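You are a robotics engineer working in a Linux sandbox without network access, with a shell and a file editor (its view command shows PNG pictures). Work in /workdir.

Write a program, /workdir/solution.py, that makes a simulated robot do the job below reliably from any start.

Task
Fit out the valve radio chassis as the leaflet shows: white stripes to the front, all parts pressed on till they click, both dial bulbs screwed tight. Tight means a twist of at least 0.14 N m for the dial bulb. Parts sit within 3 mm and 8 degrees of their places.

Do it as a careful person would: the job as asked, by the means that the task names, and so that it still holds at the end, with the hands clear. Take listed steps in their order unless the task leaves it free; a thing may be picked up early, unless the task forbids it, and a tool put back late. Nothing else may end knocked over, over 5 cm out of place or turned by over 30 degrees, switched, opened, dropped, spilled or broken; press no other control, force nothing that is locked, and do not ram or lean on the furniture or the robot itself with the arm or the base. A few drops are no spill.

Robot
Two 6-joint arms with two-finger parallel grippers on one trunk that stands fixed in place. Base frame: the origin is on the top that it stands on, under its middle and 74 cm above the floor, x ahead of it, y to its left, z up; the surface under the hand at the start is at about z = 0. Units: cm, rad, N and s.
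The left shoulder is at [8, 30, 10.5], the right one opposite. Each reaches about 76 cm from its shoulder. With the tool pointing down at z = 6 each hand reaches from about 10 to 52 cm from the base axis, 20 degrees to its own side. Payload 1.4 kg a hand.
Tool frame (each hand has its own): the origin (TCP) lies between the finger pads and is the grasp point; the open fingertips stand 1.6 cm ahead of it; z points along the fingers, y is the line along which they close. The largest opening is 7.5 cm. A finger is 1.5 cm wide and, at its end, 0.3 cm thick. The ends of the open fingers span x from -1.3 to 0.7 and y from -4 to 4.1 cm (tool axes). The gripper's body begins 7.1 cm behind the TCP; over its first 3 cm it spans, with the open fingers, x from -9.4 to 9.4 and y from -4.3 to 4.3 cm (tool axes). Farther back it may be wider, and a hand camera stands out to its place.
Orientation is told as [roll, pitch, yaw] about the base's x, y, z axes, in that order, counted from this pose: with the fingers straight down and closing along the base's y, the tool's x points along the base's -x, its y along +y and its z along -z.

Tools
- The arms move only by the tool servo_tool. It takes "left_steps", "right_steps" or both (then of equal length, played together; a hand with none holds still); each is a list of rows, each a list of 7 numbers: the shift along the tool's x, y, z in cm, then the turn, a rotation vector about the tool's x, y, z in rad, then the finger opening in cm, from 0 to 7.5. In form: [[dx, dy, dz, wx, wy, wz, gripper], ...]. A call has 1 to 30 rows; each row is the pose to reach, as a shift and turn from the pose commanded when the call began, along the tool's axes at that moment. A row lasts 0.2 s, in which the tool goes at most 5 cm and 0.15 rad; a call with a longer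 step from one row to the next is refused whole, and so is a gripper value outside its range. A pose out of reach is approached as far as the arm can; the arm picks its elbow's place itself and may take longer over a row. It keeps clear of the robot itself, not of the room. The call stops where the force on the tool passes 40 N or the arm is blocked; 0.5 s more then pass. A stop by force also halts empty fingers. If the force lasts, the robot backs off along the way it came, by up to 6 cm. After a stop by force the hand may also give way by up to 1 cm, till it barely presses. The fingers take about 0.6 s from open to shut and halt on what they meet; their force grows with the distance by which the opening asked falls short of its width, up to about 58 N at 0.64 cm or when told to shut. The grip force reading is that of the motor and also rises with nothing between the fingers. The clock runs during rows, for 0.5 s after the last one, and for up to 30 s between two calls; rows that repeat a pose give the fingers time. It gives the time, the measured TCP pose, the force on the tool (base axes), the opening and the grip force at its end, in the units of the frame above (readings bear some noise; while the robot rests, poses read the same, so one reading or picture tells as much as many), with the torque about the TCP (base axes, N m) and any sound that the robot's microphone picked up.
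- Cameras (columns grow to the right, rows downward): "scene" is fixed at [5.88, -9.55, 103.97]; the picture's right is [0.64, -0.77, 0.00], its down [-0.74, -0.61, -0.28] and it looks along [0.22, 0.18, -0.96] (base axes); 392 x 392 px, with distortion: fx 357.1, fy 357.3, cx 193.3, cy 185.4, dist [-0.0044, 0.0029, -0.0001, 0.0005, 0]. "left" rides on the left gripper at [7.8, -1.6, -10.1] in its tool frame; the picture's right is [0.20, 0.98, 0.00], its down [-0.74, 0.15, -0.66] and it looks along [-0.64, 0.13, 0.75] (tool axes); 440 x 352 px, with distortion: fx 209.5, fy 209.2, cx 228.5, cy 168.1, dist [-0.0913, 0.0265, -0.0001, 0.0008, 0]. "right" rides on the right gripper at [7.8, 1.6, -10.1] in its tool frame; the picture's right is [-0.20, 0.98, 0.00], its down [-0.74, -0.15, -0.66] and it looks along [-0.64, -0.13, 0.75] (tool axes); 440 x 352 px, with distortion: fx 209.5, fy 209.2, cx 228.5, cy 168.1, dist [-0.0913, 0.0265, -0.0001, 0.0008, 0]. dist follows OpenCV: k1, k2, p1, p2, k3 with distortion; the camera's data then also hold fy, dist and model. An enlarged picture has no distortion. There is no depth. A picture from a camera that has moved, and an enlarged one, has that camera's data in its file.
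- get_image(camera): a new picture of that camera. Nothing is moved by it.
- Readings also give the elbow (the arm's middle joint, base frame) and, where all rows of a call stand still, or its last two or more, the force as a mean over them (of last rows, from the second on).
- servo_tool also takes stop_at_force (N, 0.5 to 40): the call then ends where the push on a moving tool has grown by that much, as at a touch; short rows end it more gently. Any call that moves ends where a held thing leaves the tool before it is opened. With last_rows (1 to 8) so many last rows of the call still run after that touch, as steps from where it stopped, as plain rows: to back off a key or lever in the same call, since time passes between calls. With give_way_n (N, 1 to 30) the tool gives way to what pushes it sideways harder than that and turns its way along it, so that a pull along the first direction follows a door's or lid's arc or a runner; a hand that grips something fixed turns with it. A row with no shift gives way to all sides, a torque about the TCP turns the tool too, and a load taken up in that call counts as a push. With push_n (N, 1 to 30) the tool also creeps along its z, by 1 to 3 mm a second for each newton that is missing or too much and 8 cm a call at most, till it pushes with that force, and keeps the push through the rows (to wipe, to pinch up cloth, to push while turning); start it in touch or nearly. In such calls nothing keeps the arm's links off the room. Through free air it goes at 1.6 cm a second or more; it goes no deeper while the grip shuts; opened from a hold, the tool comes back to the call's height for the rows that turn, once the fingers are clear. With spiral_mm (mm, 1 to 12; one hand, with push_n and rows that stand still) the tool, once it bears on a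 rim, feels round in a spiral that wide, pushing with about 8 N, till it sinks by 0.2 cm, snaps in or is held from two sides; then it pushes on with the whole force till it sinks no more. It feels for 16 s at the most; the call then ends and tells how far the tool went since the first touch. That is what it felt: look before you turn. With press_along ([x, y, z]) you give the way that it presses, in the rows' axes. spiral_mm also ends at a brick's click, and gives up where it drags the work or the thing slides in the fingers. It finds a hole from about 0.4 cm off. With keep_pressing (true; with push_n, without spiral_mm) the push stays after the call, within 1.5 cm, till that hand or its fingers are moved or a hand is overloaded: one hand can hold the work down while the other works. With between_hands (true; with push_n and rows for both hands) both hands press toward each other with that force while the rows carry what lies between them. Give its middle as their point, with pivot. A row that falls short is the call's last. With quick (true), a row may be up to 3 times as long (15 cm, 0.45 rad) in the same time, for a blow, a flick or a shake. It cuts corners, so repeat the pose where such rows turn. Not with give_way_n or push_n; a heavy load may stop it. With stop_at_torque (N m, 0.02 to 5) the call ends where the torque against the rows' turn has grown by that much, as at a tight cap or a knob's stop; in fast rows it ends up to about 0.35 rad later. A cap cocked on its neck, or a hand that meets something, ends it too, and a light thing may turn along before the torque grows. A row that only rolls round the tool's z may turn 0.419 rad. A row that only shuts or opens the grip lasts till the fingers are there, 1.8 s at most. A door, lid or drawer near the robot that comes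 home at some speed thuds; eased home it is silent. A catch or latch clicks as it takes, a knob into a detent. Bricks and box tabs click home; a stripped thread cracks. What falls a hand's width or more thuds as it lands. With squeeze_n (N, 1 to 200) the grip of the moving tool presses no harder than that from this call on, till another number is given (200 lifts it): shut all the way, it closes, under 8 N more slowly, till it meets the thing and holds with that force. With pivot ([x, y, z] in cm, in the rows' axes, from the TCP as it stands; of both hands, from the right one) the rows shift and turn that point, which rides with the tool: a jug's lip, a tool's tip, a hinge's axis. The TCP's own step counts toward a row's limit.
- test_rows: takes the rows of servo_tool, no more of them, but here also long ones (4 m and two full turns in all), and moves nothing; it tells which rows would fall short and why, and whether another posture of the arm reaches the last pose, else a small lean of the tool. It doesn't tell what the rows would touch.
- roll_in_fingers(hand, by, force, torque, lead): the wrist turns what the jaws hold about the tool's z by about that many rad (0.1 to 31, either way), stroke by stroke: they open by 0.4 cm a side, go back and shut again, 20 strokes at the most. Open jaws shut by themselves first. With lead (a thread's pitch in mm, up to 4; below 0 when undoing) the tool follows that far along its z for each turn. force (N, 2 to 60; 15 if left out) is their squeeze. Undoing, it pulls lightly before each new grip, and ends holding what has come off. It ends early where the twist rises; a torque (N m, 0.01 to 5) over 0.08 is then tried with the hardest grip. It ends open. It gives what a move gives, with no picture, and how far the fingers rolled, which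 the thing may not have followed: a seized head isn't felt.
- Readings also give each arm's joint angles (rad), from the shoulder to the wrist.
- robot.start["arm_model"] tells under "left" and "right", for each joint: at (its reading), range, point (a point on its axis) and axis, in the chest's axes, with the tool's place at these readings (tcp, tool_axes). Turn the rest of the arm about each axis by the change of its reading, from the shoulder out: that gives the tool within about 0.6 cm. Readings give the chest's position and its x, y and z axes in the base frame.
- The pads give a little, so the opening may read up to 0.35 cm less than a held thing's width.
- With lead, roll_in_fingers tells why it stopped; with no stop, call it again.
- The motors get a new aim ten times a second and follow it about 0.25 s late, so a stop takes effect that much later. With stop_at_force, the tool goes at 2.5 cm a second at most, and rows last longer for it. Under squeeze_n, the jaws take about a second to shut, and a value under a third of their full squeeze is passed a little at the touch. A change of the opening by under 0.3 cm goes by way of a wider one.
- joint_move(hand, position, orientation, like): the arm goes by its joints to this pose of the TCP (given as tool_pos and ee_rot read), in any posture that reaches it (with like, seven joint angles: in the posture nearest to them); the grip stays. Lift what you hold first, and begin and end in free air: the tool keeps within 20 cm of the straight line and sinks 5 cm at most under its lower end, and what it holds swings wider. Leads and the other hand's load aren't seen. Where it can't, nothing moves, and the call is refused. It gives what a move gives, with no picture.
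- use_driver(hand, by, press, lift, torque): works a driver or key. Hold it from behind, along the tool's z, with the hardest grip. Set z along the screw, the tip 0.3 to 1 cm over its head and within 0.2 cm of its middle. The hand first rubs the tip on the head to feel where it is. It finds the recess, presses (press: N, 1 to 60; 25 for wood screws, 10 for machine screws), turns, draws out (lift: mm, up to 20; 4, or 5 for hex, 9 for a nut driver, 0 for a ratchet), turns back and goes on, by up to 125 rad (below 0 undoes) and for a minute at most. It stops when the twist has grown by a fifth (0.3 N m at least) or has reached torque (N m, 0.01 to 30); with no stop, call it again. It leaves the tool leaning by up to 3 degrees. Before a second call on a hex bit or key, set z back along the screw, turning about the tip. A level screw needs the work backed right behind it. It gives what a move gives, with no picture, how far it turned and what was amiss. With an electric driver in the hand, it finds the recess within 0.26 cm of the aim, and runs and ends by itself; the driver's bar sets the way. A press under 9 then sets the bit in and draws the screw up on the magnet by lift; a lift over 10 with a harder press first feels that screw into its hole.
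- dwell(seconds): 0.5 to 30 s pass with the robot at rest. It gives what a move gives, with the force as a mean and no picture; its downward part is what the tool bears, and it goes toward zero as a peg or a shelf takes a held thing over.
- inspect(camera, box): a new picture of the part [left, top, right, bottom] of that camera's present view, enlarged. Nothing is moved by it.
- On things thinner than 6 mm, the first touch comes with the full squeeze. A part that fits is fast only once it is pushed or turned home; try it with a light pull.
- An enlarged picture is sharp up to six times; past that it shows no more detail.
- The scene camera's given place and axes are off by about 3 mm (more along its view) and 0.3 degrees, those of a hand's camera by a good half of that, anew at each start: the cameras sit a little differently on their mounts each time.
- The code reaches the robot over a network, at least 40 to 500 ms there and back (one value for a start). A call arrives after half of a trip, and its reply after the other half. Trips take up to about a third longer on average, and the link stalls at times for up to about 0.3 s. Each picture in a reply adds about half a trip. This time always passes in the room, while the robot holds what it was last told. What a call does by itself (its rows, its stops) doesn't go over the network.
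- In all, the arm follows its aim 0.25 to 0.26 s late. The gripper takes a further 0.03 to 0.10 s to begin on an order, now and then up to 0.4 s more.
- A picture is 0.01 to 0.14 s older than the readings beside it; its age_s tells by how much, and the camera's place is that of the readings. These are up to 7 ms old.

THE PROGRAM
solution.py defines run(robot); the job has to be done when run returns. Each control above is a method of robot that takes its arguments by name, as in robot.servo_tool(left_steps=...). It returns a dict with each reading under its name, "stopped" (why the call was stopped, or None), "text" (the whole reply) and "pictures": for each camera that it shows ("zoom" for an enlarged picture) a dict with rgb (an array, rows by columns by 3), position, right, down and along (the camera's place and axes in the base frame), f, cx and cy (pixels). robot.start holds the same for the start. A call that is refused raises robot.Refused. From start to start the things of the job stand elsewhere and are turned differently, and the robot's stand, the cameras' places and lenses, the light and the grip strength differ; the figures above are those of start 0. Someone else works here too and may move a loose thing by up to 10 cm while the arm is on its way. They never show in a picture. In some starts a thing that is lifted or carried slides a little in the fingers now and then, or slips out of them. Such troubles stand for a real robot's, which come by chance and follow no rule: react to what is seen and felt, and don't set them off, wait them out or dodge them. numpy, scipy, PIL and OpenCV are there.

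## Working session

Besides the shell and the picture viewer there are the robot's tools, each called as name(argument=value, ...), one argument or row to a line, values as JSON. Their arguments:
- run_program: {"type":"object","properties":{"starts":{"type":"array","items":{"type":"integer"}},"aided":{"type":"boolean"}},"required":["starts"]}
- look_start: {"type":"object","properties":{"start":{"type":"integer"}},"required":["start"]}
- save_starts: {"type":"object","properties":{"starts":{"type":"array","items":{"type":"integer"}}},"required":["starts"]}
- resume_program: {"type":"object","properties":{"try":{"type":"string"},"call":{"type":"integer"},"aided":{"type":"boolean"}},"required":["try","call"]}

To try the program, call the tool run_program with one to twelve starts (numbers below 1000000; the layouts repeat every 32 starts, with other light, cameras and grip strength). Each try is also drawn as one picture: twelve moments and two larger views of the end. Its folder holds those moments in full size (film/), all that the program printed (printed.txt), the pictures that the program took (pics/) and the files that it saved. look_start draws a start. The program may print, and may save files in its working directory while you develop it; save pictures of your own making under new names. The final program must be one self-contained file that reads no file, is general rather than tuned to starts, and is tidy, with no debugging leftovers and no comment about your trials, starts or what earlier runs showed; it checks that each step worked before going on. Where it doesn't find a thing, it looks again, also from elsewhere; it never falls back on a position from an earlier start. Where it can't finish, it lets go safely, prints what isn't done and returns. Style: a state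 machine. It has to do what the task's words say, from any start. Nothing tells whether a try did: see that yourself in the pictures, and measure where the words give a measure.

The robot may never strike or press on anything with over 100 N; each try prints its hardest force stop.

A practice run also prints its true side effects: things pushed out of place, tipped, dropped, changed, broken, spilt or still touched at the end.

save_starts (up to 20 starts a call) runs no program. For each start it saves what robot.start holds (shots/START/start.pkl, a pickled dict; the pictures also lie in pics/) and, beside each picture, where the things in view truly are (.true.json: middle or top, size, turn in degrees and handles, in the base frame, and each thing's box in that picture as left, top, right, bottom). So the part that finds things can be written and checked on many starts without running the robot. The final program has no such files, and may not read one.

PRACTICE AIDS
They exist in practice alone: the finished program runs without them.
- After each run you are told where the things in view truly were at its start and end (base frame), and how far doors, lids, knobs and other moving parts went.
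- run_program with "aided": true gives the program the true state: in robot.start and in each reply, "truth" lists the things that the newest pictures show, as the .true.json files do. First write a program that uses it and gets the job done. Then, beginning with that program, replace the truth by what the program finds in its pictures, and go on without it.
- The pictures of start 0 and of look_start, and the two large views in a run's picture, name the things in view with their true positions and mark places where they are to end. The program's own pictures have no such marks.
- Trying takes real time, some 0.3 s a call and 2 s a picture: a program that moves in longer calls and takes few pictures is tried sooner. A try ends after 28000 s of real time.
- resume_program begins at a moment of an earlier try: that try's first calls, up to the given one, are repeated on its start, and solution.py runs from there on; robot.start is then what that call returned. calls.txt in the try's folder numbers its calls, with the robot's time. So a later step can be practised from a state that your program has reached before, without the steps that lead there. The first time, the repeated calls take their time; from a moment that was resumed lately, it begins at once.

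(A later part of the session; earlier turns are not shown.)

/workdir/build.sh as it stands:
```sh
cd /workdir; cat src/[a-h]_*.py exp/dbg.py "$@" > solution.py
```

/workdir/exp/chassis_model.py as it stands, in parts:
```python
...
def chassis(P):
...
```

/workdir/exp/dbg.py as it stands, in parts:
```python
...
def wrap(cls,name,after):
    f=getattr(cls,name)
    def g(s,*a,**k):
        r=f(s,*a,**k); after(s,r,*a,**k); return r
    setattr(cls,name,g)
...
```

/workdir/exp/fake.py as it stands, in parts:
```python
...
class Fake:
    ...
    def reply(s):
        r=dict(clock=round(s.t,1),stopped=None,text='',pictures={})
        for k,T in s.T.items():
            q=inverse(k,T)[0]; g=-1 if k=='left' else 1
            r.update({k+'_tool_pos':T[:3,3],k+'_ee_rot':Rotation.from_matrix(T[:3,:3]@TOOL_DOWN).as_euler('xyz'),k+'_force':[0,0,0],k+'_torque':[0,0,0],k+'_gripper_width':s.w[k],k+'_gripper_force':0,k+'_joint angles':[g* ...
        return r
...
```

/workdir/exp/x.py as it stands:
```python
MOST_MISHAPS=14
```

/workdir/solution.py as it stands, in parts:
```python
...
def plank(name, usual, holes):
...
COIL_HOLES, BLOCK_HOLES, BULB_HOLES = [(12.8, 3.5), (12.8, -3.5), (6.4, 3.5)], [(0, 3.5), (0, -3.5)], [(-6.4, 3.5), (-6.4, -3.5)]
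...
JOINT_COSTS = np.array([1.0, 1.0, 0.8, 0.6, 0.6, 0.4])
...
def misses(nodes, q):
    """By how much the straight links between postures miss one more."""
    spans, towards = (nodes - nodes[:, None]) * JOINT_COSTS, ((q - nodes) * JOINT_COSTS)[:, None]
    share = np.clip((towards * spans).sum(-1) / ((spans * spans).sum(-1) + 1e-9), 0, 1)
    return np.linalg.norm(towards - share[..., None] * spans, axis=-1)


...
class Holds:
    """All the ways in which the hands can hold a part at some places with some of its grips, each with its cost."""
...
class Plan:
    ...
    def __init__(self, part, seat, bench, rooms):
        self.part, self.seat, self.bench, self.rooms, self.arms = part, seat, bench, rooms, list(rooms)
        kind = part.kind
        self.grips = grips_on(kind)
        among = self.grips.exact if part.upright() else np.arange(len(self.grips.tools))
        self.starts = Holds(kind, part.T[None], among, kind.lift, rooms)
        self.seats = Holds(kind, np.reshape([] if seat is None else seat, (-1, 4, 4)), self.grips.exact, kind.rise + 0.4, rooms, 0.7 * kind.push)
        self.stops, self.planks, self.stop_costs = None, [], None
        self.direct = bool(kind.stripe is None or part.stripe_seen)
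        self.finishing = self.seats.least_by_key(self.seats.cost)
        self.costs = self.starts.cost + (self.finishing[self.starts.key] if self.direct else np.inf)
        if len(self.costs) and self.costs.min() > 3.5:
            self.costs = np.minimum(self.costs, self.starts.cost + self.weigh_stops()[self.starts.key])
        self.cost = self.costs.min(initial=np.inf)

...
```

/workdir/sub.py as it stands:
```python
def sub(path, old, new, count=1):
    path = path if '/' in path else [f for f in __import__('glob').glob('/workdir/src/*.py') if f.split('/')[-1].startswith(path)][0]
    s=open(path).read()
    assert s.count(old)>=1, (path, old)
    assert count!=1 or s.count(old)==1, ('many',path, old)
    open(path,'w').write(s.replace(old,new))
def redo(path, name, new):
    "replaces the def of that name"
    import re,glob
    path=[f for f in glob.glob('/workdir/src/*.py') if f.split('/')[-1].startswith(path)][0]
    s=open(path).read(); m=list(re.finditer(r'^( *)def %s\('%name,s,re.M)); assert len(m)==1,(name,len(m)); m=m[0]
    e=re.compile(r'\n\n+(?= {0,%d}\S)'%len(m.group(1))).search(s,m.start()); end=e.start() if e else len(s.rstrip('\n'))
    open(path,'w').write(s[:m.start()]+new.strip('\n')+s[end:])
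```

```bash
cd /workdir && sed -n 112,305p src/d_arm.py; sed -n 44,48p src/d_arm.py; sed -n 108,116p src/e_paths.py; sed -n 122,126p src/c_models.py
```

```text
def kinship(q, other, width):
    """How alike postures are, from 0 to 1."""
    return np.exp(-(((q - other) * JOINT_COSTS / width) ** 2).sum(-1))


class Mishap(Exception):
    """A move ended otherwise than it was meant to."""


class Arm:
    """Moves one arm, and learns from its camera where its hand truly is."""

    def __init__(self, robot, side):
        self.robot, self.side = robot, side
        self.errors, self.doubt, self.snapped = np.zeros(36), np.diag(ERROR_SIZES ** 2), False
        self.parking = np.array([1.1 if side == "left" else -0.45, -0.5, 1.5, 1.0, 0, 0])
        self.read(robot.start)
        self.aim, self.aim_known = self.joints.copy(), False
        self.opening, self.last_look, self.troubles, self.barred = 7.5, self.joints, [], []
        self.lens, self.gain = View(robot.start["pictures"][side]), np.ones(3, np.float32)
        self.fixed_balls = np.vstack([BODY_BALLS, CAMERA_BALLS * (1, -1 if side == "left" else 1, 1, 1)])
        self.field = self.free_field()
        q = np.random.default_rng(0).uniform((-2.3, -0.9, 0.65, 0.4, -0.9, -1.9), (2.3, 1.0, 2.7, 1.48, 0.9, 1.9), (14000, 6))
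        T = forward(side, q)
        self.lookouts = q[(np.abs(T[:, 2, 3] - 24) < 9) & (T[:, 2, 2] < -0.6) & (T[:, 0, 3] > 0)]
        self.novelty = np.ones(len(self.lookouts))

    def read(self, reply):
        q = joints_from_reading(self.side, reply[self.side + "_joint angles"])
        weights = np.repeat([100.0, 1500.0], 3)
        gap = difference(pose_from_reading(self.side, reply), forward(self.side, q)) * weights
        rows = np.vstack([jacobian(self.side, q) * weights[:, None], 2000 * np.eye(6)])
        self.joints = q + np.linalg.lstsq(rows, np.r_[gap, np.zeros(6)], rcond=None)[0]
        self.width = reply[self.side + "_gripper_width"]
        self.force = np.array(reply.get(self.side + "_mean force", reply[self.side + "_force"]))
        self.twist = reply[self.side + "_torque"][2]
        self.snapped |= any(line.startswith("heard") and ("snap" in line or "click" in line) for line in reply["text"].splitlines())
        return reply

    def parked(self):
        return np.abs(self.joints - self.parking).max() < 0.1

    # where the hand is
    def error_terms(self, q):
        T, points, axes = arm_chain(self.side, q)
        levers = T[..., None, :3, 3] - 12 * T[..., None, :3, 2] - 4 * T[..., None, :3, 0] - points
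        return np.stack([np.ones_like(q), (levers[..., 0] * axes[..., 1] - levers[..., 1] * axes[..., 0]) / 30, np.cos(q) - 0.7], -2)

    def joint_errors(self, q):
        return (self.errors[JOINTS].reshape(3, 6) * self.error_terms(q)).sum(-2)

    def ends(self):
        base, stand, mount, rest = pose(p=ARM_BASE[self.side]), self.errors[STAND], self.errors[MOUNT], self.errors[REST]
        return nudged(base, stand) @ inv(base), nudged(np.eye(4), mount + rest)

    def hand(self, q=None):
        q = self.joints if q is None else q
        before, after = self.ends()
        return before @ forward(self.side, q + self.joint_errors(q)) @ after

    def solve(self, T):
        """The readings at which the hand truly has these poses, and how far they are inside its reach."""
        before, after = self.ends()
        true, margin = inverse(self.side, inv(before) @ T @ inv(after))
        q = true - self.joint_errors(true - self.joint_errors(true))
        inside = np.minimum(np.minimum(q, true + 0.03) - JOINT_LOW, JOINT_HIGH - np.maximum(q, true - 0.03))
        return q, np.minimum(margin, inside.min(-1))

    def sensitivity(self, point):
        """How the errors shift and turn the hand, told about a point in the room."""
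        T, J = self.hand(), jacobian(self.side, self.joints, point)
        own = lever(point - T[:3, 3]) @ np.kron(np.eye(2), T[:3, :3])
        return np.hstack([J * term for term in self.error_terms(self.joints)] + [lever(point - ARM_BASE[self.side]), own, own])

    def uncertainty(self, point):
        G = self.sensitivity(point)
        return G @ self.doubt @ G.T

    def learn(self, fit, T, own=np.zeros((6, 6))):
        """Takes in that a thing at T, give or take its own covariance, was seen as the fit tells. Gives its likeliest pose."""
        G = -self.sensitivity(T[:3, 3])
        before = G @ self.doubt @ G.T + own
        weight, step = np.linalg.inv(before), difference(fit.T, T)
        gain = self.doubt @ G.T @ weight
        self.errors = self.errors + gain @ step
        self.doubt = self.doubt - gain @ (before - np.linalg.inv(weight + fit.information)) @ gain.T
        return nudged(T, own @ weight @ step)

    def distrust(self, share):
        """Gives up a share of what was learnt."""
        self.doubt = self.doubt + share * (np.diag(ERROR_SIZES ** 2) - self.doubt)

    def forget_locals(self):
        kept = np.ones(36)
        kept[REST] = 0.9 * np.exp(-np.abs(self.joints - self.last_look).sum() / 0.5)
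        fresh = (1 - kept ** 2) * ERROR_SIZES ** 2
        fresh[STAND] += np.array([0.015, 0.015, 0, 0, 0, 0.0003]) ** 2
        self.errors, self.doubt = self.errors * kept, self.doubt * np.outer(kept, kept) + np.diag(fresh)
        self.last_look = self.joints

    # pictures
    def look(self, points=None, size=None):
        """A picture, enlarged on some points with so much around them if they are given."""
        self.forget_locals()
        if points is None:
            picture = self.robot.get_image(camera=self.side)["pictures"][self.side]
        else:
            pixels, depth = self.aimed(self.lens).project(np.atleast_2d(points))
            rim = size * self.lens.focal[0] / np.maximum(depth, 3.0)[:, None]
            low, high, whole = (pixels - rim).min(0), (pixels + rim).max(0), self.lens.size
            span = whole * np.clip(((high - low) / whole).max(), 0.17, 0.99)
            corner = np.clip((low + high - span) / 2, 0, whole - span - 1)
            picture = self.robot.inspect(camera=self.side, box=[int(v) for v in (*corner, *(corner + span))])["pictures"]["zoom"]
        return self.aimed(View(picture))

    def aimed(self, view):
        T = self.hand()
        view.camera, view.blockers, view.gain = T @ CAMERA_MOUNT[self.side], gripper_solids(self.width).at(T), self.gain
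        return view

    def sight(self, q, spots, near):
        """How well the camera would show spots (point and normal) from each posture, from 0 to 1."""
        cameras, spots = (self.hand(q) @ CAMERA_MOUNT[self.side]).astype(np.float32), spots.astype(np.float32)
        rays = spots[:, :3] - cameras[:, None, :3, 3]
        local, distance = rays @ cameras[:, :3, :3], np.linalg.norm(rays, axis=-1)
        cells = (local[..., :2] / np.maximum(local[..., 2:], 0.1) + FIELD[-1]) / (FIELD[1] - FIELD[0])
        cells = np.clip(cells + 0.5, 0, len(FIELD) - 1).astype(np.int16)
        facing = np.clip(-(rays * spots[:, 3:6]).sum(-1) / distance / 0.4 - 0.85, 0, 1)
        return self.field[cells[..., 1], cells[..., 0]] * np.minimum(near / distance, 1) ** 2 * facing

    def free_field(self):
        """The directions in which the camera sees past the open fingers."""
        view = self.aimed(self.lens)
        points = apply(view.camera, 30 * np.stack(np.broadcast_arrays(FIELD, FIELD[:, None], 1.0), -1).reshape(-1, 3))
        free = view.shows(points, 10).reshape(len(FIELD), -1).astype(np.uint8)
        return np.clip((cv2.distanceTransform(free, cv2.DIST_L2, 3) - 1) / 3.5, 0, 1) ** 0.7

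    # room taken up
    def balls(self, q, opening, load=NO_LOAD, T=None):
        """The hand, what it holds and the arm as balls; the fingertips come first."""
        T = self.hand(q) if T is None else T
        _, points, axes = arm_chain(self.side, q)
        links = [points[..., 4, :] - 4.0 * axes[..., 4, :], points[..., 3, :]]
        links += [points[..., 3, :] + s * (points[..., 2, :] - points[..., 3, :]) for s in (0.25, 0.5, 0.75, 1.0)]
        links = np.stack(links, -2)
        links = np.concatenate([links, np.full(links.shape[:-1] + (1,), 5.0)], -1)
        return np.concatenate([moved_balls(T, fingers_at(opening)), moved_balls(T, np.vstack([self.fixed_balls, load])), links], -2)

    def clearance(self, room, q, opening, load=NO_LOAD, T=None):
        """The room around each ball, and last that which the robot's own guard may still grant."""
        balls = self.balls(q, opening, load, T)
        gaps = room.clearance(balls)
        if len(load):
            points, held = arm_chain(self.side, q)[1], slice(-6 - len(load), -6)
            for a, b, radius in ((0, 1, 4.6), (1, 2, 3.7)):
                distance = from_line(balls[..., held, :3], points[..., a, :], points[..., b, :])
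                gaps[..., held] = np.minimum(gaps[..., held], distance - load[:, 3] - radius)
        return np.concatenate([gaps, self.guard(q)[..., None] + 0.2], -1)

    def guard(self, q):
        """How far the hand is from where the robot stops it, less about the postures that the robot has barred."""
        errors = [(max(guard_gap(self.side, other), 0) + 0.4) * kinship(q, other, 0.35) for other in self.barred]
        return guard_gap(self.side, q) - np.max(errors, 0, initial=0)

    def allowed(self, q):
        """Whether the robot's own guard lets the arm have these joint angles. Where that is in doubt, the robot is asked."""
        if not -0.2 < self.guard(q) < 3.0:
            return self.guard(q) > 0
        for folded in ((-0.95, 2.15, 1.1), (-0.6, 1.6, 1.3)):
            way = [self.aim] + [np.r_[end[0], folded, end[4:]] for end in (self.aim, q)] + [q]
            aims = np.vstack([np.linspace(a, b, 11)[1:] for a, b in zip(way, way[1:])])
            if "30 (row" not in self.robot.test_rows(**self.rows(aims))["text"]:
                return True
        self.barred.append(q)
        return False

    def barred_on(self, path):
        """Asks the robot about a path; gives the first joint angles on it that its guard bars, if there are any."""
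        aims = path[np.linspace(len(path) - 1, 0, min(len(path), 30)).astype(int)[::-1]]
        row = re.search(r"row (\d+):[^;]*would meet", self.robot.test_rows(**self.rows(aims))["text"])
        return aims[int(row[1]) - 1] if row else None

    def shyness(self, q):
        """A cost for postures like those in which something has gone wrong."""
        return sum(2.5 * kinship(q, other, 0.2) for other in self.troubles)

    def bulk(self, q):
        """This arm as something for the other one to keep clear of."""
        points = arm_chain(self.side, q)[1]
        upper = [np.r_[points[1] + s * (points[2] - points[1]), 5.0] for s in (0, 0.25, 0.5, 0.75)]
        balls = np.vstack([self.balls(q, 7.5)[2 * len(FINGER_BALLS) - 8:], upper, np.r_[self.hand(q)[:3, 3], 4.0]])
        return [post_at(x, y, r + 3, z - r - 3, z + r + 3) for x, y, z, r in balls] + [post_at(*points[0, :2], 7.0, 0, 12)]

    # moving
                      + [(-4.4, 0, -11.5, 3.4), (-7.6, 0, -10.3, 2.1), (-4.4, 0, -16.6, 4.3)])
CAMERA_BALLS = np.array([(8.4, 1.7, -10.7, 2.2), (5.2, 1.1, -11.2, 1.3), (2.2, 0.6, -11.4, 1.3)])
GUARDED_BALLS = np.array([(x, side * y, z, r) for side in (1, -1) for x, y, z, r in (
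    (0, 3.9, 1.4, 0.05), (-0.6, 5.1, -4.6, 1.1), (-5, 5.1, -4.9, 0.85), (-8, 5.1, -7, 1.1), (-0.8, 2.9, -8.3, 1.15), (-7.9, 2.9, -8.3, 1.0))]
    + [(-4.4, 0, -11.5, 2.5), (-4.4, 0, -16.6, 2.4), (8.4, 1.7, -10.7, 0.9), (4, 0.9, -11.3, 0.65)])
                barred = arm.barred_on(path) if len(path) > 1 else None
                if barred is None:
                    return path, np.clip(gaps(path) / 2.5, 0.25, 1.0)
                refusals += 1
                if refusals > 20 or (barred == goal).all():
                    return None
                lengths[misses(nodes, barred) < 0.3 * min(np.linalg.norm((nodes[[0, len(up)]] - barred) * JOINT_COSTS, axis=1).min(), 0.6) + 1e-6] = 0
    return None
COIL_HOLES, BLOCK_HOLES, BULB_HOLES = [(12.8, 3.5), (12.8, -3.5), (6.4, 3.5)], [(0, 3.5), (0, -3.5)], [(-6.4, 3.5), (-6.4, -3.5)]
VALVE_HOLES, CAPACITOR_HOLES = [(6.4, 3.5)] + BLOCK_HOLES + BULB_HOLES, [(12.8, -3.5), (6.4, -3.5)]
BOARD = plank("board", (5.0, -25.6, 0), {1.15: COIL_HOLES, 0.55: BULB_HOLES, 0.27: [(x, y + d) for x, y in BLOCK_HOLES for d in (0.95, -0.95)]})
RACK = plank("rack", (4.0, 26.0, 0), {1.15: VALVE_HOLES, 0.5: CAPACITOR_HOLES})
FURNITURE = [leaflet((23.5, 0, 0)), leaflet((23.9, -61.0, 0)), BOARD, RACK, tray((-1.5, -42.5, 0)), speaker_basket((14.6, -42.6, 0))]
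```

```bash
cd /workdir && cat > tmp/e121.py <<'EOF'
from sub import *
sub('d', """        self.force = np.array(reply.get(self.side + "_mean force", reply[self.side + "_force"]))
""", "")
sub('d', """    (0, 3.9, 1.4, 0.05), (-0.6, 5.1, -4.6, 1.1), (-5, 5.1, -4.9, 0.85), (-8, 5.1, -7, 1.1), (-0.8, 2.9, -8.3, 1.15), (-7.9, 2.9, -8.3, 1.0))]
""", """    (0, 3.9, 1.4, 0.05), (-0.6, 5.1, -4.6, 1.1), (-5, 5.1, -4.9, 0.85), (-8, 5.1, -7, 1.1),
    (-0.8, 2.9, -8.3, 1.15), (-7.9, 2.9, -8.3, 1.0))]
""")
sub('e', """                lengths[misses(nodes, barred) < 0.3 * min(np.linalg.norm((nodes[[0, len(up)]] - barred) * JOINT_COSTS, axis=1).min(), 0.6) + 1e-6] = 0
""", """                from_ends = np.linalg.norm((nodes[[0, len(up)]] - barred) * JOINT_COSTS, axis=1).min()
                lengths[misses(nodes, barred) < 0.3 * min(from_ends, 0.6) + 1e-6] = 0
""")
sub('c', """BOARD = plank("board", (5.0, -25.6, 0), {1.15: COIL_HOLES, 0.55: BULB_HOLES, 0.27: [(x, y + d) for x, y in BLOCK_HOLES for d in (0.95, -0.95)]})
""", """PIN_HOLES = [(x, y + side) for x, y in BLOCK_HOLES for side in (0.95, -0.95)]
BOARD = plank("board", (5.0, -25.6, 0), {1.15: COIL_HOLES, 0.55: BULB_HOLES, 0.27: PIN_HOLES})
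""")
sub('g', """        self.seats = Holds(kind, np.reshape([] if seat is None else seat, (-1, 4, 4)), self.grips.exact, kind.rise + 0.4, rooms, 0.7 * kind.push)
""", """        seats = np.reshape([] if seat is None else seat, (-1, 4, 4))
        self.seats = Holds(kind, seats, self.grips.exact, kind.rise + 0.4, rooms, 0.7 * kind.push)
""")
sub('a', """import re
from enum""", '''"""Fits out the valve radio chassis.

The chassis, the planks and the parts are found by fitting models of them to the pictures. The same fits tell each
arm where its hand truly is. A state machine (Fitter) then takes the parts in the leaflet's order: it looks at a part,
grips it, if need be puts it down and grips it anew, sets it on its seat by sight, and presses it till it clicks or
screws it tight. Lengths are in cm, angles in rad, forces in N; poses are 4 x 4 matrices in the base frame.
"""
import re
from enum''')
EOF
PYTHONPATH=. python tmp/e121.py
cat >> exp/dbg.py <<'EOF'
def _keep_force(s,r,reply): s.force=np.array(reply.get(s.side+"_mean force",reply[s.side+"_force"]))
wrap(Arm,'read',_keep_force)
EOF
echo "MOST_MISHAPS=25" > exp/x.py; sh build.sh exp/x.py; python lint.py solution.py; df -h /workdir | tail -1; du -sh runs
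```

```text
undefined set()
unknown attrs set()
unused ['__add__', '__getattr__', 'approach', 'calibrate', 'carry', 'check', 'choose', 'find_chassis', 'finish', 'insert', 'plan', 'press', 'recover', 'release', 'review', 'screw', 'set_down', 'survey']
long lines [2615, 2620, 2627, 2628, 2635, 2644, 2663, 2664, 2668, 2669, 2676, 2685, 2694, 2719]
/dev/vda        252G  3.8G   78G   5% /
2.1G	runs
```

run_program(
  starts=[46,55,56,60,61,62,63,64,65,67,68,69],
  aided=true,
)

```text
start 46: the program ran to its end; ended at 2013 s after 1396 calls; force stops 0; side effects: none; picture: runs/033_start46/film.png
truly, at the start (base frame, cm): valve radio chassis middle [27.2, 41.7, 4.4], turned -90.0 degrees; red valve middle [25.0, 71.7, 5.8], turned -74.0 degrees; red valve middle [24.5, 64.7, 5.8], turned -119.0 degrees; gold valve middle [31.4, 71.3, 5.8], turned -109.0 degrees; clear glass valve middle [30.9, 64.3, 6.2], turned -64.0 degrees; black valve middle [37.8, 70.9, 6.0], turned -124.0 degrees; green coil middle [45.6, 34.4, 3.1], turned 168.0 degrees; yellow coil middle [52.5, 6.2, 3.1], turned 80.0 degrees; purple coil middle [59.1, 13.5, 3.1], turned 161.0 degrees; screening can middle [44.2, 70.5, 5.6], turned -94.0 degrees; screening can middle [18.6, 72.1, 5.6], turned -94.0 degrees; screening can middle [18.2, 65.1, 5.6], turned -94.0 degrees; blue capacitor middle [8.2, 48.3, 1.5], turned 30.0 degrees; blue capacitor middle [56.9, 69.6, 1.5], turned 46.0 degrees; dial bulb middle [28.4, 20.0, 2.7], turned -90.0 degrees; dial bulb middle [28.4, 13.0, 2.7], turned -90.0 degrees
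truly, at the end (base frame, cm): valve radio chassis middle [27.2, 41.7, 4.4], turned -90.0 degrees; red valve middle [27.6, 50.1, 9.7], turned -88.0 degrees; red valve middle [27.6, 38.9, 9.7], turned -88.0 degrees; gold valve middle [27.6, 27.7, 9.7], turned -88.0 degrees; clear glass valve middle [34.4, 55.2, 10.1], turned -89.0 degrees; black valve middle [34.4, 36.1, 9.9], turned -89.0 degrees; screening can middle [27.6, 33.3, 7.8], turned -119.0 degrees; screening can middle [27.6, 55.7, 7.8], turned 150.0 degrees; screening can middle [27.6, 44.5, 7.8], turned -150.0 degrees; blue capacitor middle [34.4, 42.7, 8.6], turned 56.0 degrees; blue capacitor middle [34.4, 48.9, 8.6], turned 25.0 degrees; dial bulb middle [19.9, 51.3, 6.5], turned 0.0 degrees; dial bulb middle [19.9, 32.1, 6.5], turned -3.0 degrees; brown fluted knob middle [19.9, 46.6, 5.8], turned -97.0 degrees; brown fluted knob middle [19.9, 36.8, 5.8], turned -66.0 degrees; black fluted knob middle [19.9, 41.7, 5.8], turned 98.0 degrees
screw: stopped in row 25 (left hand): the held thing left the tool; the commanded pose is now the measured one

start 55: the program ran to its end; ended at 1798 s after 1197 calls; force stops 0; side effects: none; picture: runs/033_start55/film.png
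truly, at the start (base frame, cm): valve radio chassis middle [27.8, 12.5, 4.4], turned -90.0 degrees; red valve middle [28.1, 41.5, 5.8], turned -68.0 degrees; red valve middle [28.3, 34.5, 5.8], turned -113.0 degrees; gold valve middle [34.5, 41.7, 5.8], turned -103.0 degrees; clear glass valve middle [34.7, 34.7, 6.2], turned -58.0 degrees; black valve middle [40.9, 41.9, 6.0], turned -118.0 degrees; green coil middle [41.8, -22.3, 3.1], turned 121.0 degrees; yellow coil middle [43.8, 1.9, 3.1], turned 152.0 degrees; purple coil middle [49.9, 1.6, 3.1], turned -126.0 degrees; screening can middle [47.3, 42.0, 5.6], turned -88.0 degrees; screening can middle [21.9, 34.3, 5.6], turned -88.0 degrees; blue capacitor middle [10.5, 13.0, 1.5], turned 176.0 degrees; blue capacitor middle [47.7, 17.2, 1.5], turned -169.0 degrees; dial bulb middle [28.4, -10.0, 2.7], turned -90.0 degrees; dial bulb middle [28.4, -17.0, 2.7], turned -90.0 degrees; brown fluted knob middle [34.5, -11.3, 3.0], turned -106.0 degrees
truly, at the end (base frame, cm): valve radio chassis middle [27.8, 12.5, 4.4], turned -90.0 degrees; red valve middle [28.3, 20.9, 9.7], turned -91.0 degrees; red valve middle [28.2, 9.7, 9.7], turned -89.0 degrees; gold valve middle [28.2, -1.5, 9.7], turned -90.0 degrees; clear glass valve middle [35.1, 25.9, 10.1], turned -89.0 degrees; black valve middle [35.0, 6.9, 9.9], turned -90.0 degrees; screening can middle [28.3, 26.5, 7.8], turned -106.0 degrees; screening can middle [28.3, 15.3, 7.8], turned -134.0 degrees; screening can middle [28.2, 4.1, 7.8], turned 105.0 degrees; blue capacitor middle [35.1, 19.7, 8.6], turned 79.0 degrees; blue capacitor middle [35.0, 13.5, 8.6], turned 134.0 degrees; dial bulb middle [20.6, 22.1, 6.5], turned -149.0 degrees; dial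 bulb middle [20.5, 2.9, 6.5], turned -139.0 degrees; brown fluted knob middle [20.6, 17.4, 5.8], turned 12.0 degrees; brown fluted knob middle [20.5, 7.6, 5.8], turned -101.0 degrees; black fluted knob middle [20.5, 12.5, 5.8], turned -144.0 degrees
screw: the arm fell short
press: stopped in row 8 (right hand): the arm was blocked; the commanded pose is now the measured one
press: stopped in row 8 (right hand): the arm was blocked; the commanded pose is now the measured one

start 56: the program ran to its end; ended at 2221 s after 1382 calls; force stops 0; side effects: none; picture: runs/033_start56/film.png
truly, at the start (base frame, cm): valve radio chassis middle [29.7, 12.6, 4.4], turned -91.0 degrees; red valve middle [28.4, 41.0, 5.8], turned -70.0 degrees; red valve middle [28.4, 34.0, 5.8], turned -115.0 degrees; gold valve middle [34.8, 41.0, 5.8], turned -105.0 degrees; clear glass valve middle [34.8, 34.0, 6.2], turned -60.0 degrees; black valve middle [41.2, 41.0, 6.0], turned -120.0 degrees; green coil middle [45.4, 6.7, 3.1], turned 1.0 degrees; yellow coil middle [48.7, -21.9, 3.1], turned -117.0 degrees; purple coil middle [40.8, -22.6, 3.1], turned 172.0 degrees; screening can middle [47.6, 41.0, 5.6], turned -90.0 degrees; screening can middle [22.0, 34.0, 5.6], turned -90.0 degrees; blue capacitor middle [50.8, 27.1, 1.5], turned -31.0 degrees; blue capacitor middle [47.8, 20.6, 1.5], turned 49.0 degrees; dial bulb middle [28.4, -10.0, 2.7], turned -90.0 degrees; dial bulb middle [28.4, -17.0, 2.7], turned -90.0 degrees; brown fluted knob middle [33.8, -15.5, 3.0], turned 82.0 degrees
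truly, at the end (base frame, cm): valve radio chassis middle [29.7, 12.6, 4.4], turned -91.0 degrees; red valve middle [30.3, 21.0, 9.7], turned -92.0 degrees; red valve middle [30.1, 9.8, 9.7], turned -89.0 degrees; gold valve middle [29.9, -1.4, 9.7], turned -92.0 degrees; clear glass valve middle [37.2, 26.1, 10.1], turned -91.0 degrees; black valve middle [36.8, 6.9, 9.9], turned -91.0 degrees; screening can middle [30.3, 26.6, 7.8], turned -106.0 degrees; screening can middle [30.2, 15.4, 7.8], turned -136.0 degrees; screening can middle [30.0, 4.2, 7.8], turned 104.0 degrees; blue capacitor middle [37.0, 19.7, 8.6], turned -34.0 degrees; blue capacitor middle [36.9, 13.5, 8.6], turned 71.0 degrees; dial bulb middle [22.6, 22.3, 6.5], turned -152.0 degrees; dial bulb middle [22.3, 3.1, 6.5], turned -87.0 degrees; brown fluted knob middle [22.3, 7.8, 5.8], turned -143.0 degrees; brown fluted knob middle [22.5, 17.6, 5.8], turned -7.0 degrees; black fluted knob middle [22.4, 12.7, 5.8], turned -115.0 degrees
screw: stopped in row 24 (left hand): the held thing left the tool; the commanded pose is now the measured one
insert: the dial bulb doesn't go in
insert: the dial bulb doesn't go in

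start 60: the program ran to its end; ended at 2038 s after 1431 calls; force stops 0; side effects: none; picture: runs/033_start60/film.png
truly, at the start (base frame, cm): valve radio chassis middle [25.0, 12.0, 4.4], turned -90.0 degrees; red valve middle [23.4, 41.0, 5.8], turned -70.0 degrees; red valve middle [23.4, 34.0, 5.8], turned -115.0 degrees; gold valve middle [29.8, 41.0, 5.8], turned -105.0 degrees; clear glass valve middle [29.8, 34.0, 6.2], turned -60.0 degrees; black valve middle [36.2, 41.0, 6.0], turned -120.0 degrees; green coil middle [55.1, -14.6, 3.1], turned 60.0 degrees; yellow coil middle [38.4, -22.2, 3.1], turned 163.0 degrees; purple coil middle [39.9, 16.0, 3.1], turned 138.0 degrees; screening can middle [42.6, 41.0, 5.6], turned -90.0 degrees; screening can middle [17.0, 41.0, 5.6], turned -90.0 degrees; screening can middle [17.0, 34.0, 5.6], turned -90.0 degrees; blue capacitor middle [41.9, 27.6, 1.5], turned 99.0 degrees; blue capacitor middle [39.5, 21.7, 1.5], turned -28.0 degrees; dial bulb middle [23.0, -9.3, 2.7], turned -90.0 degrees; dial bulb middle [23.0, -16.3, 2.7], turned -90.0 degrees
truly, at the end (base frame, cm): valve radio chassis middle [25.0, 12.0, 4.4], turned -90.0 degrees; red valve middle [25.4, 20.4, 9.7], turned -91.0 degrees; red valve middle [25.4, 9.2, 9.7], turned -88.0 degrees; gold valve middle [25.4, -2.0, 9.7], turned -90.0 degrees; clear glass valve middle [32.3, 25.5, 10.1], turned -90.0 degrees; black valve middle [32.2, 6.4, 9.9], turned -89.0 degrees; screening can middle [25.4, 26.0, 7.8], turned -104.0 degrees; screening can middle [25.4, 14.8, 7.8], turned -120.0 degrees; screening can middle [25.4, 3.6, 7.8], turned 166.0 degrees; blue capacitor middle [32.2, 19.2, 8.6], turned 154.0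 degrees; dial bulb middle [17.7, 21.6, 6.5], turned 76.0 degrees; dial bulb middle [17.7, 2.4, 6.5], turned -61.0 degrees; brown fluted knob middle [17.7, 16.9, 5.8], turned 25.0 degrees; brown fluted knob middle [17.7, 7.1, 5.8], turned 30.0 degrees; black fluted knob middle [17.7, 12.0, 5.8], turned -44.0 degrees; fuse plug middle [17.7, 26.0, 6.2], turned -90.0 degrees
press: stopped in row 9 (right hand): the arm was blocked; the commanded pose is now the measured one
press: stopped in row 9 (right hand): the arm was blocked; the commanded pose is now the measured one
insert: the purple coil doesn't go in
insert: the purple coil doesn't go in
set_down: the purple coil can't be brought over its place
carry: stopped in row 13 (left hand): the held thing left the tool; the commanded pose is now the measured one

start 61: the program ran to its end; ended at 1962 s after 1342 calls; force stops 0; side effects: none; picture: runs/033_start61/film.png
truly, at the start (base frame, cm): valve radio chassis middle [30.0, 12.0, 4.4], turned -90.0 degrees; red valve middle [29.2, 40.9, 5.8], turned -70.0 degrees; red valve middle [29.2, 33.9, 5.8], turned -115.0 degrees; gold valve middle [35.6, 40.8, 5.8], turned -105.0 degrees; clear glass valve middle [35.6, 33.8, 6.2], turned -60.0 degrees; black valve middle [42.0, 40.8, 6.0], turned -120.0 degrees; green coil middle [49.6, 10.5, 3.1], turned -97.0 degrees; yellow coil middle [56.9, -15.2, 3.1], turned 100.0 degrees; purple coil middle [10.1, -5.3, 3.1], turned -79.0 degrees; screening can middle [48.4, 40.8, 5.6], turned -90.0 degrees; screening can middle [22.8, 40.9, 5.6], turned -90.0 degrees; screening can middle [22.8, 33.9, 5.6], turned -90.0 degrees; blue capacitor middle [13.3, 17.7, 1.5], turned 165.0 degrees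; blue capacitor middle [47.4, 24.1, 1.5], turned 111.0 degrees; dial bulb middle [29.0, -9.3, 2.7], turned -90.0 degrees; dial bulb middle [29.0, -16.3, 2.7], turned -90.0 degrees
truly, at the end (base frame, cm): valve radio chassis middle [30.0, 12.0, 4.4], turned -90.0 degrees; red valve middle [30.4, 20.4, 9.7], turned -91.0 degrees; red valve middle [30.4, 9.2, 9.7], turned -88.0 degrees; gold valve middle [30.4, -2.0, 9.7], turned -91.0 degrees; clear glass valve middle [37.3, 25.5, 10.2], turned -90.0 degrees; black valve middle [37.2, 6.4, 9.9], turned -90.0 degrees; screening can middle [30.4, 26.0, 7.8], turned -104.0 degrees; screening can middle [30.4, 14.8, 7.8], turned -135.0 degrees; screening can middle [30.4, 3.6, 7.8], turned -61.0 degrees; blue capacitor middle [37.2, 19.2, 8.6], turned 88.0 degrees; blue capacitor middle [37.2, 13.0, 8.6], turned 138.0 degrees; dial bulb middle [22.7, 21.6, 6.5], turned -149.0 degrees; dial bulb middle [22.7, 2.4, 6.5], turned -44.0 degrees; brown fluted knob middle [22.7, 16.9, 5.8], turned 134.0 degrees; brown fluted knob middle [22.7, 7.1, 5.8], turned -122.0 degrees; black fluted knob middle [22.7, 12.0, 5.8], turned -117.0 degrees
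screw: stopped in row 25 (right hand): the held thing left the tool; the commanded pose is now the measured one
screw: stopped in row 15 (right hand): the held thing left the tool; the commanded pose is now the measured one
insert: the brown knob doesn't go in
insert: the capacitor can't be brought over its place

start 62: the program ran to its end; ended at 1825 s after 1249 calls; force stops 0; side effects: none; picture: runs/033_start62/film.png
truly, at the start (base frame, cm): valve radio chassis middle [30.0, 12.0, 4.4], turned -90.0 degrees; red valve middle [26.5, 40.8, 5.8], turned -68.0 degrees; red valve middle [26.8, 33.8, 5.8], turned -113.0 degrees; gold valve middle [32.9, 41.1, 5.8], turned -103.0 degrees; clear glass valve middle [33.2, 34.1, 6.2], turned -58.0 degrees; black valve middle [39.3, 41.3, 6.0], turned -118.0 degrees; green coil middle [58.7, -14.2, 3.1], turned 32.0 degrees; yellow coil middle [13.4, -13.5, 3.1], turned 3.0 degrees; purple coil middle [49.3, -4.6, 1.5], turned 174.0 degrees; screening can middle [45.7, 41.6, 5.6], turned -88.0 degrees; screening can middle [20.1, 40.6, 5.6], turned -88.0 degrees; screening can middle [20.4, 33.6, 5.6], turned -88.0 degrees; blue capacitor middle [44.1, 22.3, 1.5], turned -177.0 degrees; blue capacitor middle [50.9, 5.9, 1.5], turned -154.0 degrees; dial bulb middle [28.5, -11.0, 2.7], turned -89.0 degrees; dial bulb middle [28.6, -18.0, 2.7], turned -89.0 degrees
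truly, at the end (base frame, cm): valve radio chassis middle [30.0, 12.0, 4.4], turned -90.0 degrees; red valve middle [30.4, 20.4, 9.7], turned -91.0 degrees; red valve middle [30.4, 9.2, 9.7], turned -89.0 degrees; gold valve middle [30.4, -2.0, 9.7], turned -91.0 degrees; clear glass valve middle [37.2, 25.5, 10.1], turned -89.0 degrees; black valve middle [37.2, 6.4, 9.9], turned -90.0 degrees; screening can middle [30.4, 26.0, 7.8], turned -105.0 degrees; screening can middle [30.4, 14.8, 7.8], turned -124.0 degrees; screening can middle [30.4, 3.6, 7.8], turned -62.0 degrees; blue capacitor middle [37.2, 13.0, 8.6], turned -10.0 degrees; blue capacitor middle [37.2, 19.2, 8.6], turned 69.0 degrees; dial bulb middle [22.7, 21.6, 6.5], turned 51.0 degrees; dial bulb middle [22.7, 2.4, 6.5], turned -32.0 degrees; brown fluted knob middle [22.7, 7.1, 5.8], turned 174.0 degrees; brown fluted knob middle [22.7, 16.9, 5.8], turned 50.0 degrees; black fluted knob middle [22.7, 12.0, 5.8], turned 39.0 degrees

start 63: the program ran to its end; ended at 1873 s after 1186 calls; force stops 0; side effects: none; picture: runs/033_start63/film.png
truly, at the start (base frame, cm): valve radio chassis middle [29.7, 21.7, 4.4], turned -88.0 degrees; red valve middle [26.7, 51.8, 5.8], turned -71.0 degrees; red valve middle [26.5, 44.8, 5.8], turned -116.0 degrees; gold valve middle [33.1, 51.6, 5.8], turned -106.0 degrees; clear glass valve middle [32.9, 44.6, 6.2], turned -61.0 degrees; black valve middle [39.5, 51.4, 6.0], turned -121.0 degrees; green coil middle [44.8, 14.6, 3.1], turned -10.0 degrees; yellow coil middle [48.2, 8.8, 3.1], turned 169.0 degrees; purple coil middle [40.6, -0.2, 3.6], turned -80.0 degrees; screening can middle [45.9, 51.3, 5.6], turned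 -91.0 degrees; screening can middle [20.3, 51.9, 5.6], turned -91.0 degrees; screening can middle [20.1, 44.9, 5.6], turned -91.0 degrees; blue capacitor middle [55.4, 51.1, 1.5], turned -179.0 degrees; blue capacitor middle [47.2, 24.4, 1.5], turned -87.0 degrees; dial bulb middle [27.8, -0.1, 2.7], turned -90.0 degrees; dial bulb middle [27.7, -7.1, 2.7], turned -90.0 degrees
truly, at the end (base frame, cm): valve radio chassis middle [29.7, 21.7, 4.4], turned -88.0 degrees; red valve middle [29.8, 30.1, 9.7], turned -86.0 degrees; red valve middle [30.1, 18.9, 9.7], turned -88.0 degrees; gold valve middle [30.5, 7.7, 9.7], turned -87.0 degrees; clear glass valve middle [36.4, 35.4, 10.1], turned -87.0 degrees; black valve middle [37.1, 16.4, 9.9], turned -87.0 degrees; screening can middle [29.6, 35.7, 7.8], turned -112.0 degrees; screening can middle [30.0, 24.5, 7.8], turned -115.0 degrees; screening can middle [30.3, 13.3, 7.8], turned -89.0 degrees; blue capacitor middle [36.6, 29.2, 8.6], turned 82.0 degrees; blue capacitor middle [36.8, 23.0, 8.6], turned 14.0 degrees; dial bulb middle [22.1, 31.1, 6.5], turned 18.0 degrees; dial bulb middle [22.7, 11.9, 6.5], turned 1.0 degrees; brown fluted knob middle [22.2, 26.4, 5.8], turned 104.0 degrees; brown fluted knob middle [22.5, 16.6, 5.8], turned -131.0 degrees; black fluted knob middle [22.4, 21.5, 5.8], turned 3.0 degrees
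screw: the arm fell short
screw: stopped in row 20 (left hand): the held thing left the tool; the commanded pose is now the measured one
screw: stopped in row 19 (left hand): the held thing left the tool; the commanded pose is now the measured one

start 64: the program ran to its end; ended at 2213 s after 1534 calls; force stops 0; side effects: none; picture: runs/033_start64/film.png
truly, at the start (base frame, cm): valve radio chassis middle [30.0, 12.0, 4.4], turned -90.0 degrees; red valve middle [23.1, 33.4, 5.8], turned -113.0 degrees; gold valve middle [29.3, 40.6, 5.8], turned -103.0 degrees; clear glass valve middle [29.5, 33.6, 6.2], turned -58.0 degrees; black valve middle [35.7, 40.9, 6.0], turned -118.0 degrees; green coil middle [13.4, -0.5, 3.1], turned 108.0 degrees; yellow coil middle [63.5, -18.5, 3.1], turned -135.0 degrees; purple coil middle [45.8, 9.6, 3.1], turned -21.0 degrees; screening can middle [42.1, 41.1, 5.6], turned -88.0 degrees; screening can middle [16.8, 33.1, 5.6], turned -88.0 degrees; blue capacitor middle [50.8, 26.0, 1.5], turned 169.0 degrees; blue capacitor middle [44.0, 22.4, 1.5], turned 146.0 degrees; dial bulb middle [28.4, -10.0, 2.7], turned -90.0 degrees; dial bulb middle [28.4, -17.0, 2.7], turned -90.0 degrees; brown fluted knob middle [24.3, -12.2, 3.0], turned -74.0 degrees; brown fluted knob middle [20.5, -18.8, 3.0], turned 106.0 degrees
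truly, at the end (base frame, cm): valve radio chassis middle [30.0, 12.0, 4.4], turned -90.0 degrees; red valve middle [30.4, 20.4, 9.7], turned -92.0 degrees; red valve middle [30.4, 9.2, 9.7], turned -89.0 degrees; gold valve middle [30.4, -2.0, 9.7], turned -91.0 degrees; clear glass valve middle [37.3, 25.5, 10.1], turned -90.0 degrees; black valve middle [37.2, 6.4, 9.9], turned -90.0 degrees; screening can middle [30.4, 26.0, 7.8], turned -101.0 degrees; screening can middle [30.4, 14.8, 7.8], turned -106.0 degrees; screening can middle [30.4, 3.6, 7.8], turned -134.0 degrees; blue capacitor middle [37.2, 13.0, 8.6], turned 124.0 degrees; blue capacitor middle [37.2, 19.2, 8.6], turned -101.0 degrees; dial bulb middle [22.7, 21.6, 6.5], turned -163.0 degrees; dial bulb middle [22.7, 2.4, 6.5], turned 28.0 degrees; brown fluted knob middle [22.7, 16.9, 5.8], turned 47.0 degrees; brown fluted knob middle [22.7, 7.1, 5.8], turned -173.0 degrees; black fluted knob middle [22.7, 12.0, 5.8], turned -50.0 degrees
grip: the hand doesn't get all the way down
set_down: stopped in row 10 (right hand): the held thing left the tool; the commanded pose is now the measured one
grip: the hand doesn't get all the way down
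grip: the hand met something on its way down
grip: the hand doesn't get all the way down

start 65: the program ran to its end; ended at 1834 s after 1046 calls; force stops 0; side effects: none; picture: runs/033_start65/film.png
truly, at the start (base frame, cm): valve radio chassis middle [30.4, 21.9, 4.4], turned -94.0 degrees; red valve middle [28.4, 51.0, 5.8], turned -70.0 degrees; red valve middle [28.4, 44.0, 5.8], turned -115.0 degrees; gold valve middle [34.8, 51.0, 5.8], turned -105.0 degrees; clear glass valve middle [34.8, 44.0, 6.2], turned -60.0 degrees; black valve middle [41.2, 51.0, 6.0], turned -120.0 degrees; green coil middle [48.5, -5.7, 3.1], turned -102.0 degrees; yellow coil middle [46.8, 12.0, 3.1], turned 55.0 degrees; purple coil middle [47.7, 19.7, 3.1], turned 148.0 degrees; screening can middle [47.6, 51.0, 5.6], turned -90.0 degrees; screening can middle [22.0, 51.0, 5.6], turned -90.0 degrees; screening can middle [22.0, 44.0, 5.6], turned -90.0 degrees; blue capacitor middle [5.1, 47.0, 1.5], turned -72.0 degrees; blue capacitor middle [55.0, 50.1, 1.5], turned 169.0 degrees; dial bulb middle [22.7, -1.0, 2.7], turned -92.0 degrees; dial bulb middle [22.5, -8.0, 2.7], turned -92.0 degrees
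truly, at the end (base frame, cm): valve radio chassis middle [30.4, 21.9, 4.4], turned -94.0 degrees; red valve middle [31.3, 30.3, 9.7], turned -92.0 degrees; red valve middle [30.6, 19.1, 9.7], turned -92.0 degrees; gold valve middle [29.9, 8.0, 9.7], turned -93.0 degrees; clear glass valve middle [38.4, 34.9, 10.2], turned -92.0 degrees; black valve middle [37.2, 15.9, 9.9], turned -93.0 degrees; screening can middle [31.7, 35.9, 7.8], turned -111.0 degrees; screening can middle [31.0, 24.7, 7.8], turned -110.0 degrees; screening can middle [30.3, 13.5, 7.8], turned -94.0 degrees; blue capacitor middle [38.0, 28.7, 8.6], turned 89.0 degrees; blue capacitor middle [37.6, 22.5, 8.6], turned 135.0 degrees; dial bulb middle [23.7, 32.0, 6.5], turned -50.0 degrees; dial bulb middle [22.5, 12.8, 6.5], turned -156.0 degrees; brown fluted knob middle [23.4, 27.3, 5.8], turned -178.0 degrees; brown fluted knob middle [22.8, 17.5, 5.8], turned 149.0 degrees; black fluted knob middle [23.1, 22.4, 5.8], turned 128.0 degrees
press: stopped in row 9 (right hand): the arm was blocked; the commanded pose is now the measured one

start 67: the program ran to its end; ended at 1607 s after 1136 calls; force stops 0; side effects: none; picture: runs/033_start67/film.png
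truly, at the start (base frame, cm): valve radio chassis middle [28.5, 12.2, 4.4], turned -92.0 degrees; red valve middle [28.4, 41.0, 5.8], turned -70.0 degrees; red valve middle [28.4, 34.0, 5.8], turned -115.0 degrees; gold valve middle [34.8, 41.0, 5.8], turned -105.0 degrees; clear glass valve middle [34.8, 34.0, 6.2], turned -60.0 degrees; black valve middle [41.2, 41.0, 6.0], turned -120.0 degrees; green coil middle [47.6, -10.0, 3.6], turned -65.0 degrees; yellow coil middle [13.5, -2.8, 3.1], turned 95.0 degrees; purple coil middle [57.7, -16.5, 3.1], turned -90.0 degrees; screening can middle [47.6, 41.0, 5.6], turned -90.0 degrees; screening can middle [22.0, 41.0, 5.6], turned -90.0 degrees; screening can middle [45.0, 33.2, 5.6], turned -11.0 degrees; blue capacitor middle [46.1, 10.8, 1.5], turned 155.0 degrees; blue capacitor middle [57.5, 40.5, 1.5], turned -175.0 degrees; dial bulb middle [28.4, -10.0, 2.7], turned -90.0 degrees; dial bulb middle [28.4, -17.0, 2.7], turned -90.0 degrees
truly, at the end (base frame, cm): valve radio chassis middle [28.5, 12.2, 4.4], turned -92.0 degrees; red valve middle [29.1, 20.6, 9.7], turned -93.0 degrees; red valve middle [28.8, 9.4, 9.7], turned -90.0 degrees; gold valve middle [28.5, -1.8, 9.7], turned -91.0 degrees; clear glass valve middle [36.1, 25.5, 10.1], turned -92.0 degrees; black valve middle [35.5, 6.4, 9.9], turned -91.0 degrees; screening can middle [29.3, 26.2, 7.8], turned -105.0 degrees; screening can middle [29.0, 15.0, 7.8], turned -137.0 degrees; screening can middle [28.6, 3.8, 7.8], turned -118.0 degrees; blue capacitor middle [35.7, 13.0, 8.6], turned 132.0 degrees; blue capacitor middle [35.9, 19.2, 8.6], turned 78.0 degrees; dial bulb middle [21.5, 22.0, 6.5], turned -138.0 degrees; dial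 bulb middle [20.9, 2.8, 6.5], turned -46.0 degrees; brown fluted knob middle [21.3, 17.3, 5.8], turned -136.0 degrees; brown fluted knob middle [21.1, 7.5, 5.8], turned 28.0 degrees; black fluted knob middle [21.2, 12.4, 5.8], turned -20.0 degrees
screw: stopped in row 12 (right hand): the held thing left the tool; the commanded pose is now the measured one
screw: stopped in row 21 (right hand): the held thing left the tool; the commanded pose is now the measured one

start 68: the program ran to its end; ended at 2000 s after 1168 calls; force stops 0; side effects: none; picture: runs/033_start68/film.png
truly, at the start (base frame, cm): valve radio chassis middle [25.0, 7.0, 4.4], turned -90.0 degrees; red valve middle [23.4, 36.0, 5.8], turned -70.0 degrees; red valve middle [23.4, 29.0, 5.8], turned -115.0 degrees; gold valve middle [29.8, 36.0, 5.8], turned -105.0 degrees; clear glass valve middle [29.9, 29.0, 6.2], turned -55.0 degrees; black valve middle [36.2, 36.0, 6.0], turned -120.0 degrees; green coil middle [40.7, 8.1, 3.1], turned -164.0 degrees; yellow coil middle [50.3, -20.0, 3.1], turned -67.0 degrees; purple coil middle [42.9, -2.0, 3.1], turned 20.0 degrees; screening can middle [42.6, 36.0, 5.6], turned -90.0 degrees; screening can middle [17.0, 36.0, 5.6], turned -90.0 degrees; screening can middle [17.0, 29.0, 5.6], turned -90.0 degrees; blue capacitor middle [0.7, 13.4, 1.5], turned 146.0 degrees; blue capacitor middle [51.9, 35.6, 1.5], turned -105.0 degrees; dial bulb middle [23.2, -15.4, 2.7], turned -92.0 degrees; dial bulb middle [22.9, -22.4, 2.7], turned -92.0 degrees
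truly, at the end (base frame, cm): valve radio chassis middle [25.0, 7.0, 4.4], turned -90.0 degrees; red valve middle [25.4, 15.4, 9.7], turned -91.0 degrees; red valve middle [25.4, 4.2, 9.7], turned -88.0 degrees; gold valve middle [25.4, -7.0, 9.7], turned -92.0 degrees; clear glass valve middle [32.1, 20.5, 10.2], turned -89.0 degrees; black valve middle [32.2, 1.4, 9.9], turned -89.0 degrees; screening can middle [25.4, 21.0, 7.8], turned -101.0 degrees; screening can middle [25.4, 9.8, 7.8], turned -106.0 degrees; screening can middle [25.4, -1.4, 7.8], turned 75.0 degrees; blue capacitor middle [32.2, 8.0, 8.6], turned 34.0 degrees; blue capacitor middle [32.2, 14.2, 8.6], turned 102.0 degrees; dial bulb middle [17.7, 16.6, 6.5], turned 47.0 degrees; dial bulb middle [17.7, -2.6, 6.5], turned -73.0 degrees; brown fluted knob middle [17.7, 2.1, 5.8], turned -135.0 degrees; brown fluted knob middle [17.7, 11.9, 5.8], turned -104.0 degrees; black fluted knob middle [17.7, 7.0, 5.8], turned -106.0 degrees

start 69: the program ran to its end; ended at 1685 s after 1205 calls; force stops 0; side effects: none; picture: runs/033_start69/film.png
truly, at the start (base frame, cm): valve radio chassis middle [30.0, 12.0, 4.4], turned -90.0 degrees; red valve middle [27.0, 40.7, 5.8], turned -71.0 degrees; red valve middle [26.9, 33.7, 5.8], turned -116.0 degrees; gold valve middle [33.4, 40.7, 5.8], turned -106.0 degrees; clear glass valve middle [33.3, 33.7, 6.2], turned -61.0 degrees; black valve middle [39.8, 40.6, 6.0], turned -121.0 degrees; green coil middle [45.1, -3.3, 3.1], turned 108.0 degrees; purple coil middle [47.4, 5.5, 3.1], turned 80.0 degrees; screening can middle [46.2, 40.5, 5.6], turned -91.0 degrees; screening can middle [20.6, 40.8, 5.6], turned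 -91.0 degrees; screening can middle [20.5, 33.8, 5.6], turned -91.0 degrees; blue capacitor middle [55.0, 37.6, 1.5], turned -141.0 degrees; blue capacitor middle [46.8, 13.8, 1.5], turned -123.0 degrees; dial bulb middle [26.4, -11.6, 2.7], turned -85.0 degrees; dial bulb middle [27.0, -18.6, 2.7], turned -85.0 degrees; brown fluted knob middle [21.0, -14.3, 3.0], turned -116.0 degrees
truly, at the end (base frame, cm): valve radio chassis middle [30.0, 12.0, 4.4], turned -90.0 degrees; red valve middle [30.3, 20.4, 9.8], turned -90.0 degrees; red valve middle [30.4, 9.2, 9.7], turned -88.0 degrees; clear glass valve middle [37.2, 25.5, 10.1], turned -91.0 degrees; black valve middle [37.2, 6.4, 9.9], turned -89.0 degrees; screening can middle [30.4, 26.0, 7.8], turned -110.0 degrees; screening can middle [30.4, 14.8, 7.8], turned -131.0 degrees; screening can middle [30.4, 3.6, 7.8], turned -60.0 degrees; blue capacitor middle [37.2, 19.2, 8.6], turned 100.0 degrees; blue capacitor middle [37.2, 13.0, 8.6], turned 72.0 degrees; dial bulb middle [22.7, 21.6, 6.5], turned 75.0 degrees; brown fluted knob middle [22.7, 16.9, 5.8], turned 20.0 degrees; fuse plug middle [22.7, 26.0, 6.2], turned -90.0 degrees; folded blue t-shirt middle [24.4, 63.8, 2.9], turned -89.0 degrees; speaker cabinet middle [28.5, -49.0, 3.6], turned -90.0 degrees; folded blue t-shirt middle [25.1, 64.1, 0.9], turned -91.0 degrees
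grip: the hand doesn't get all the way down
grip: the hand met something on its way down
```

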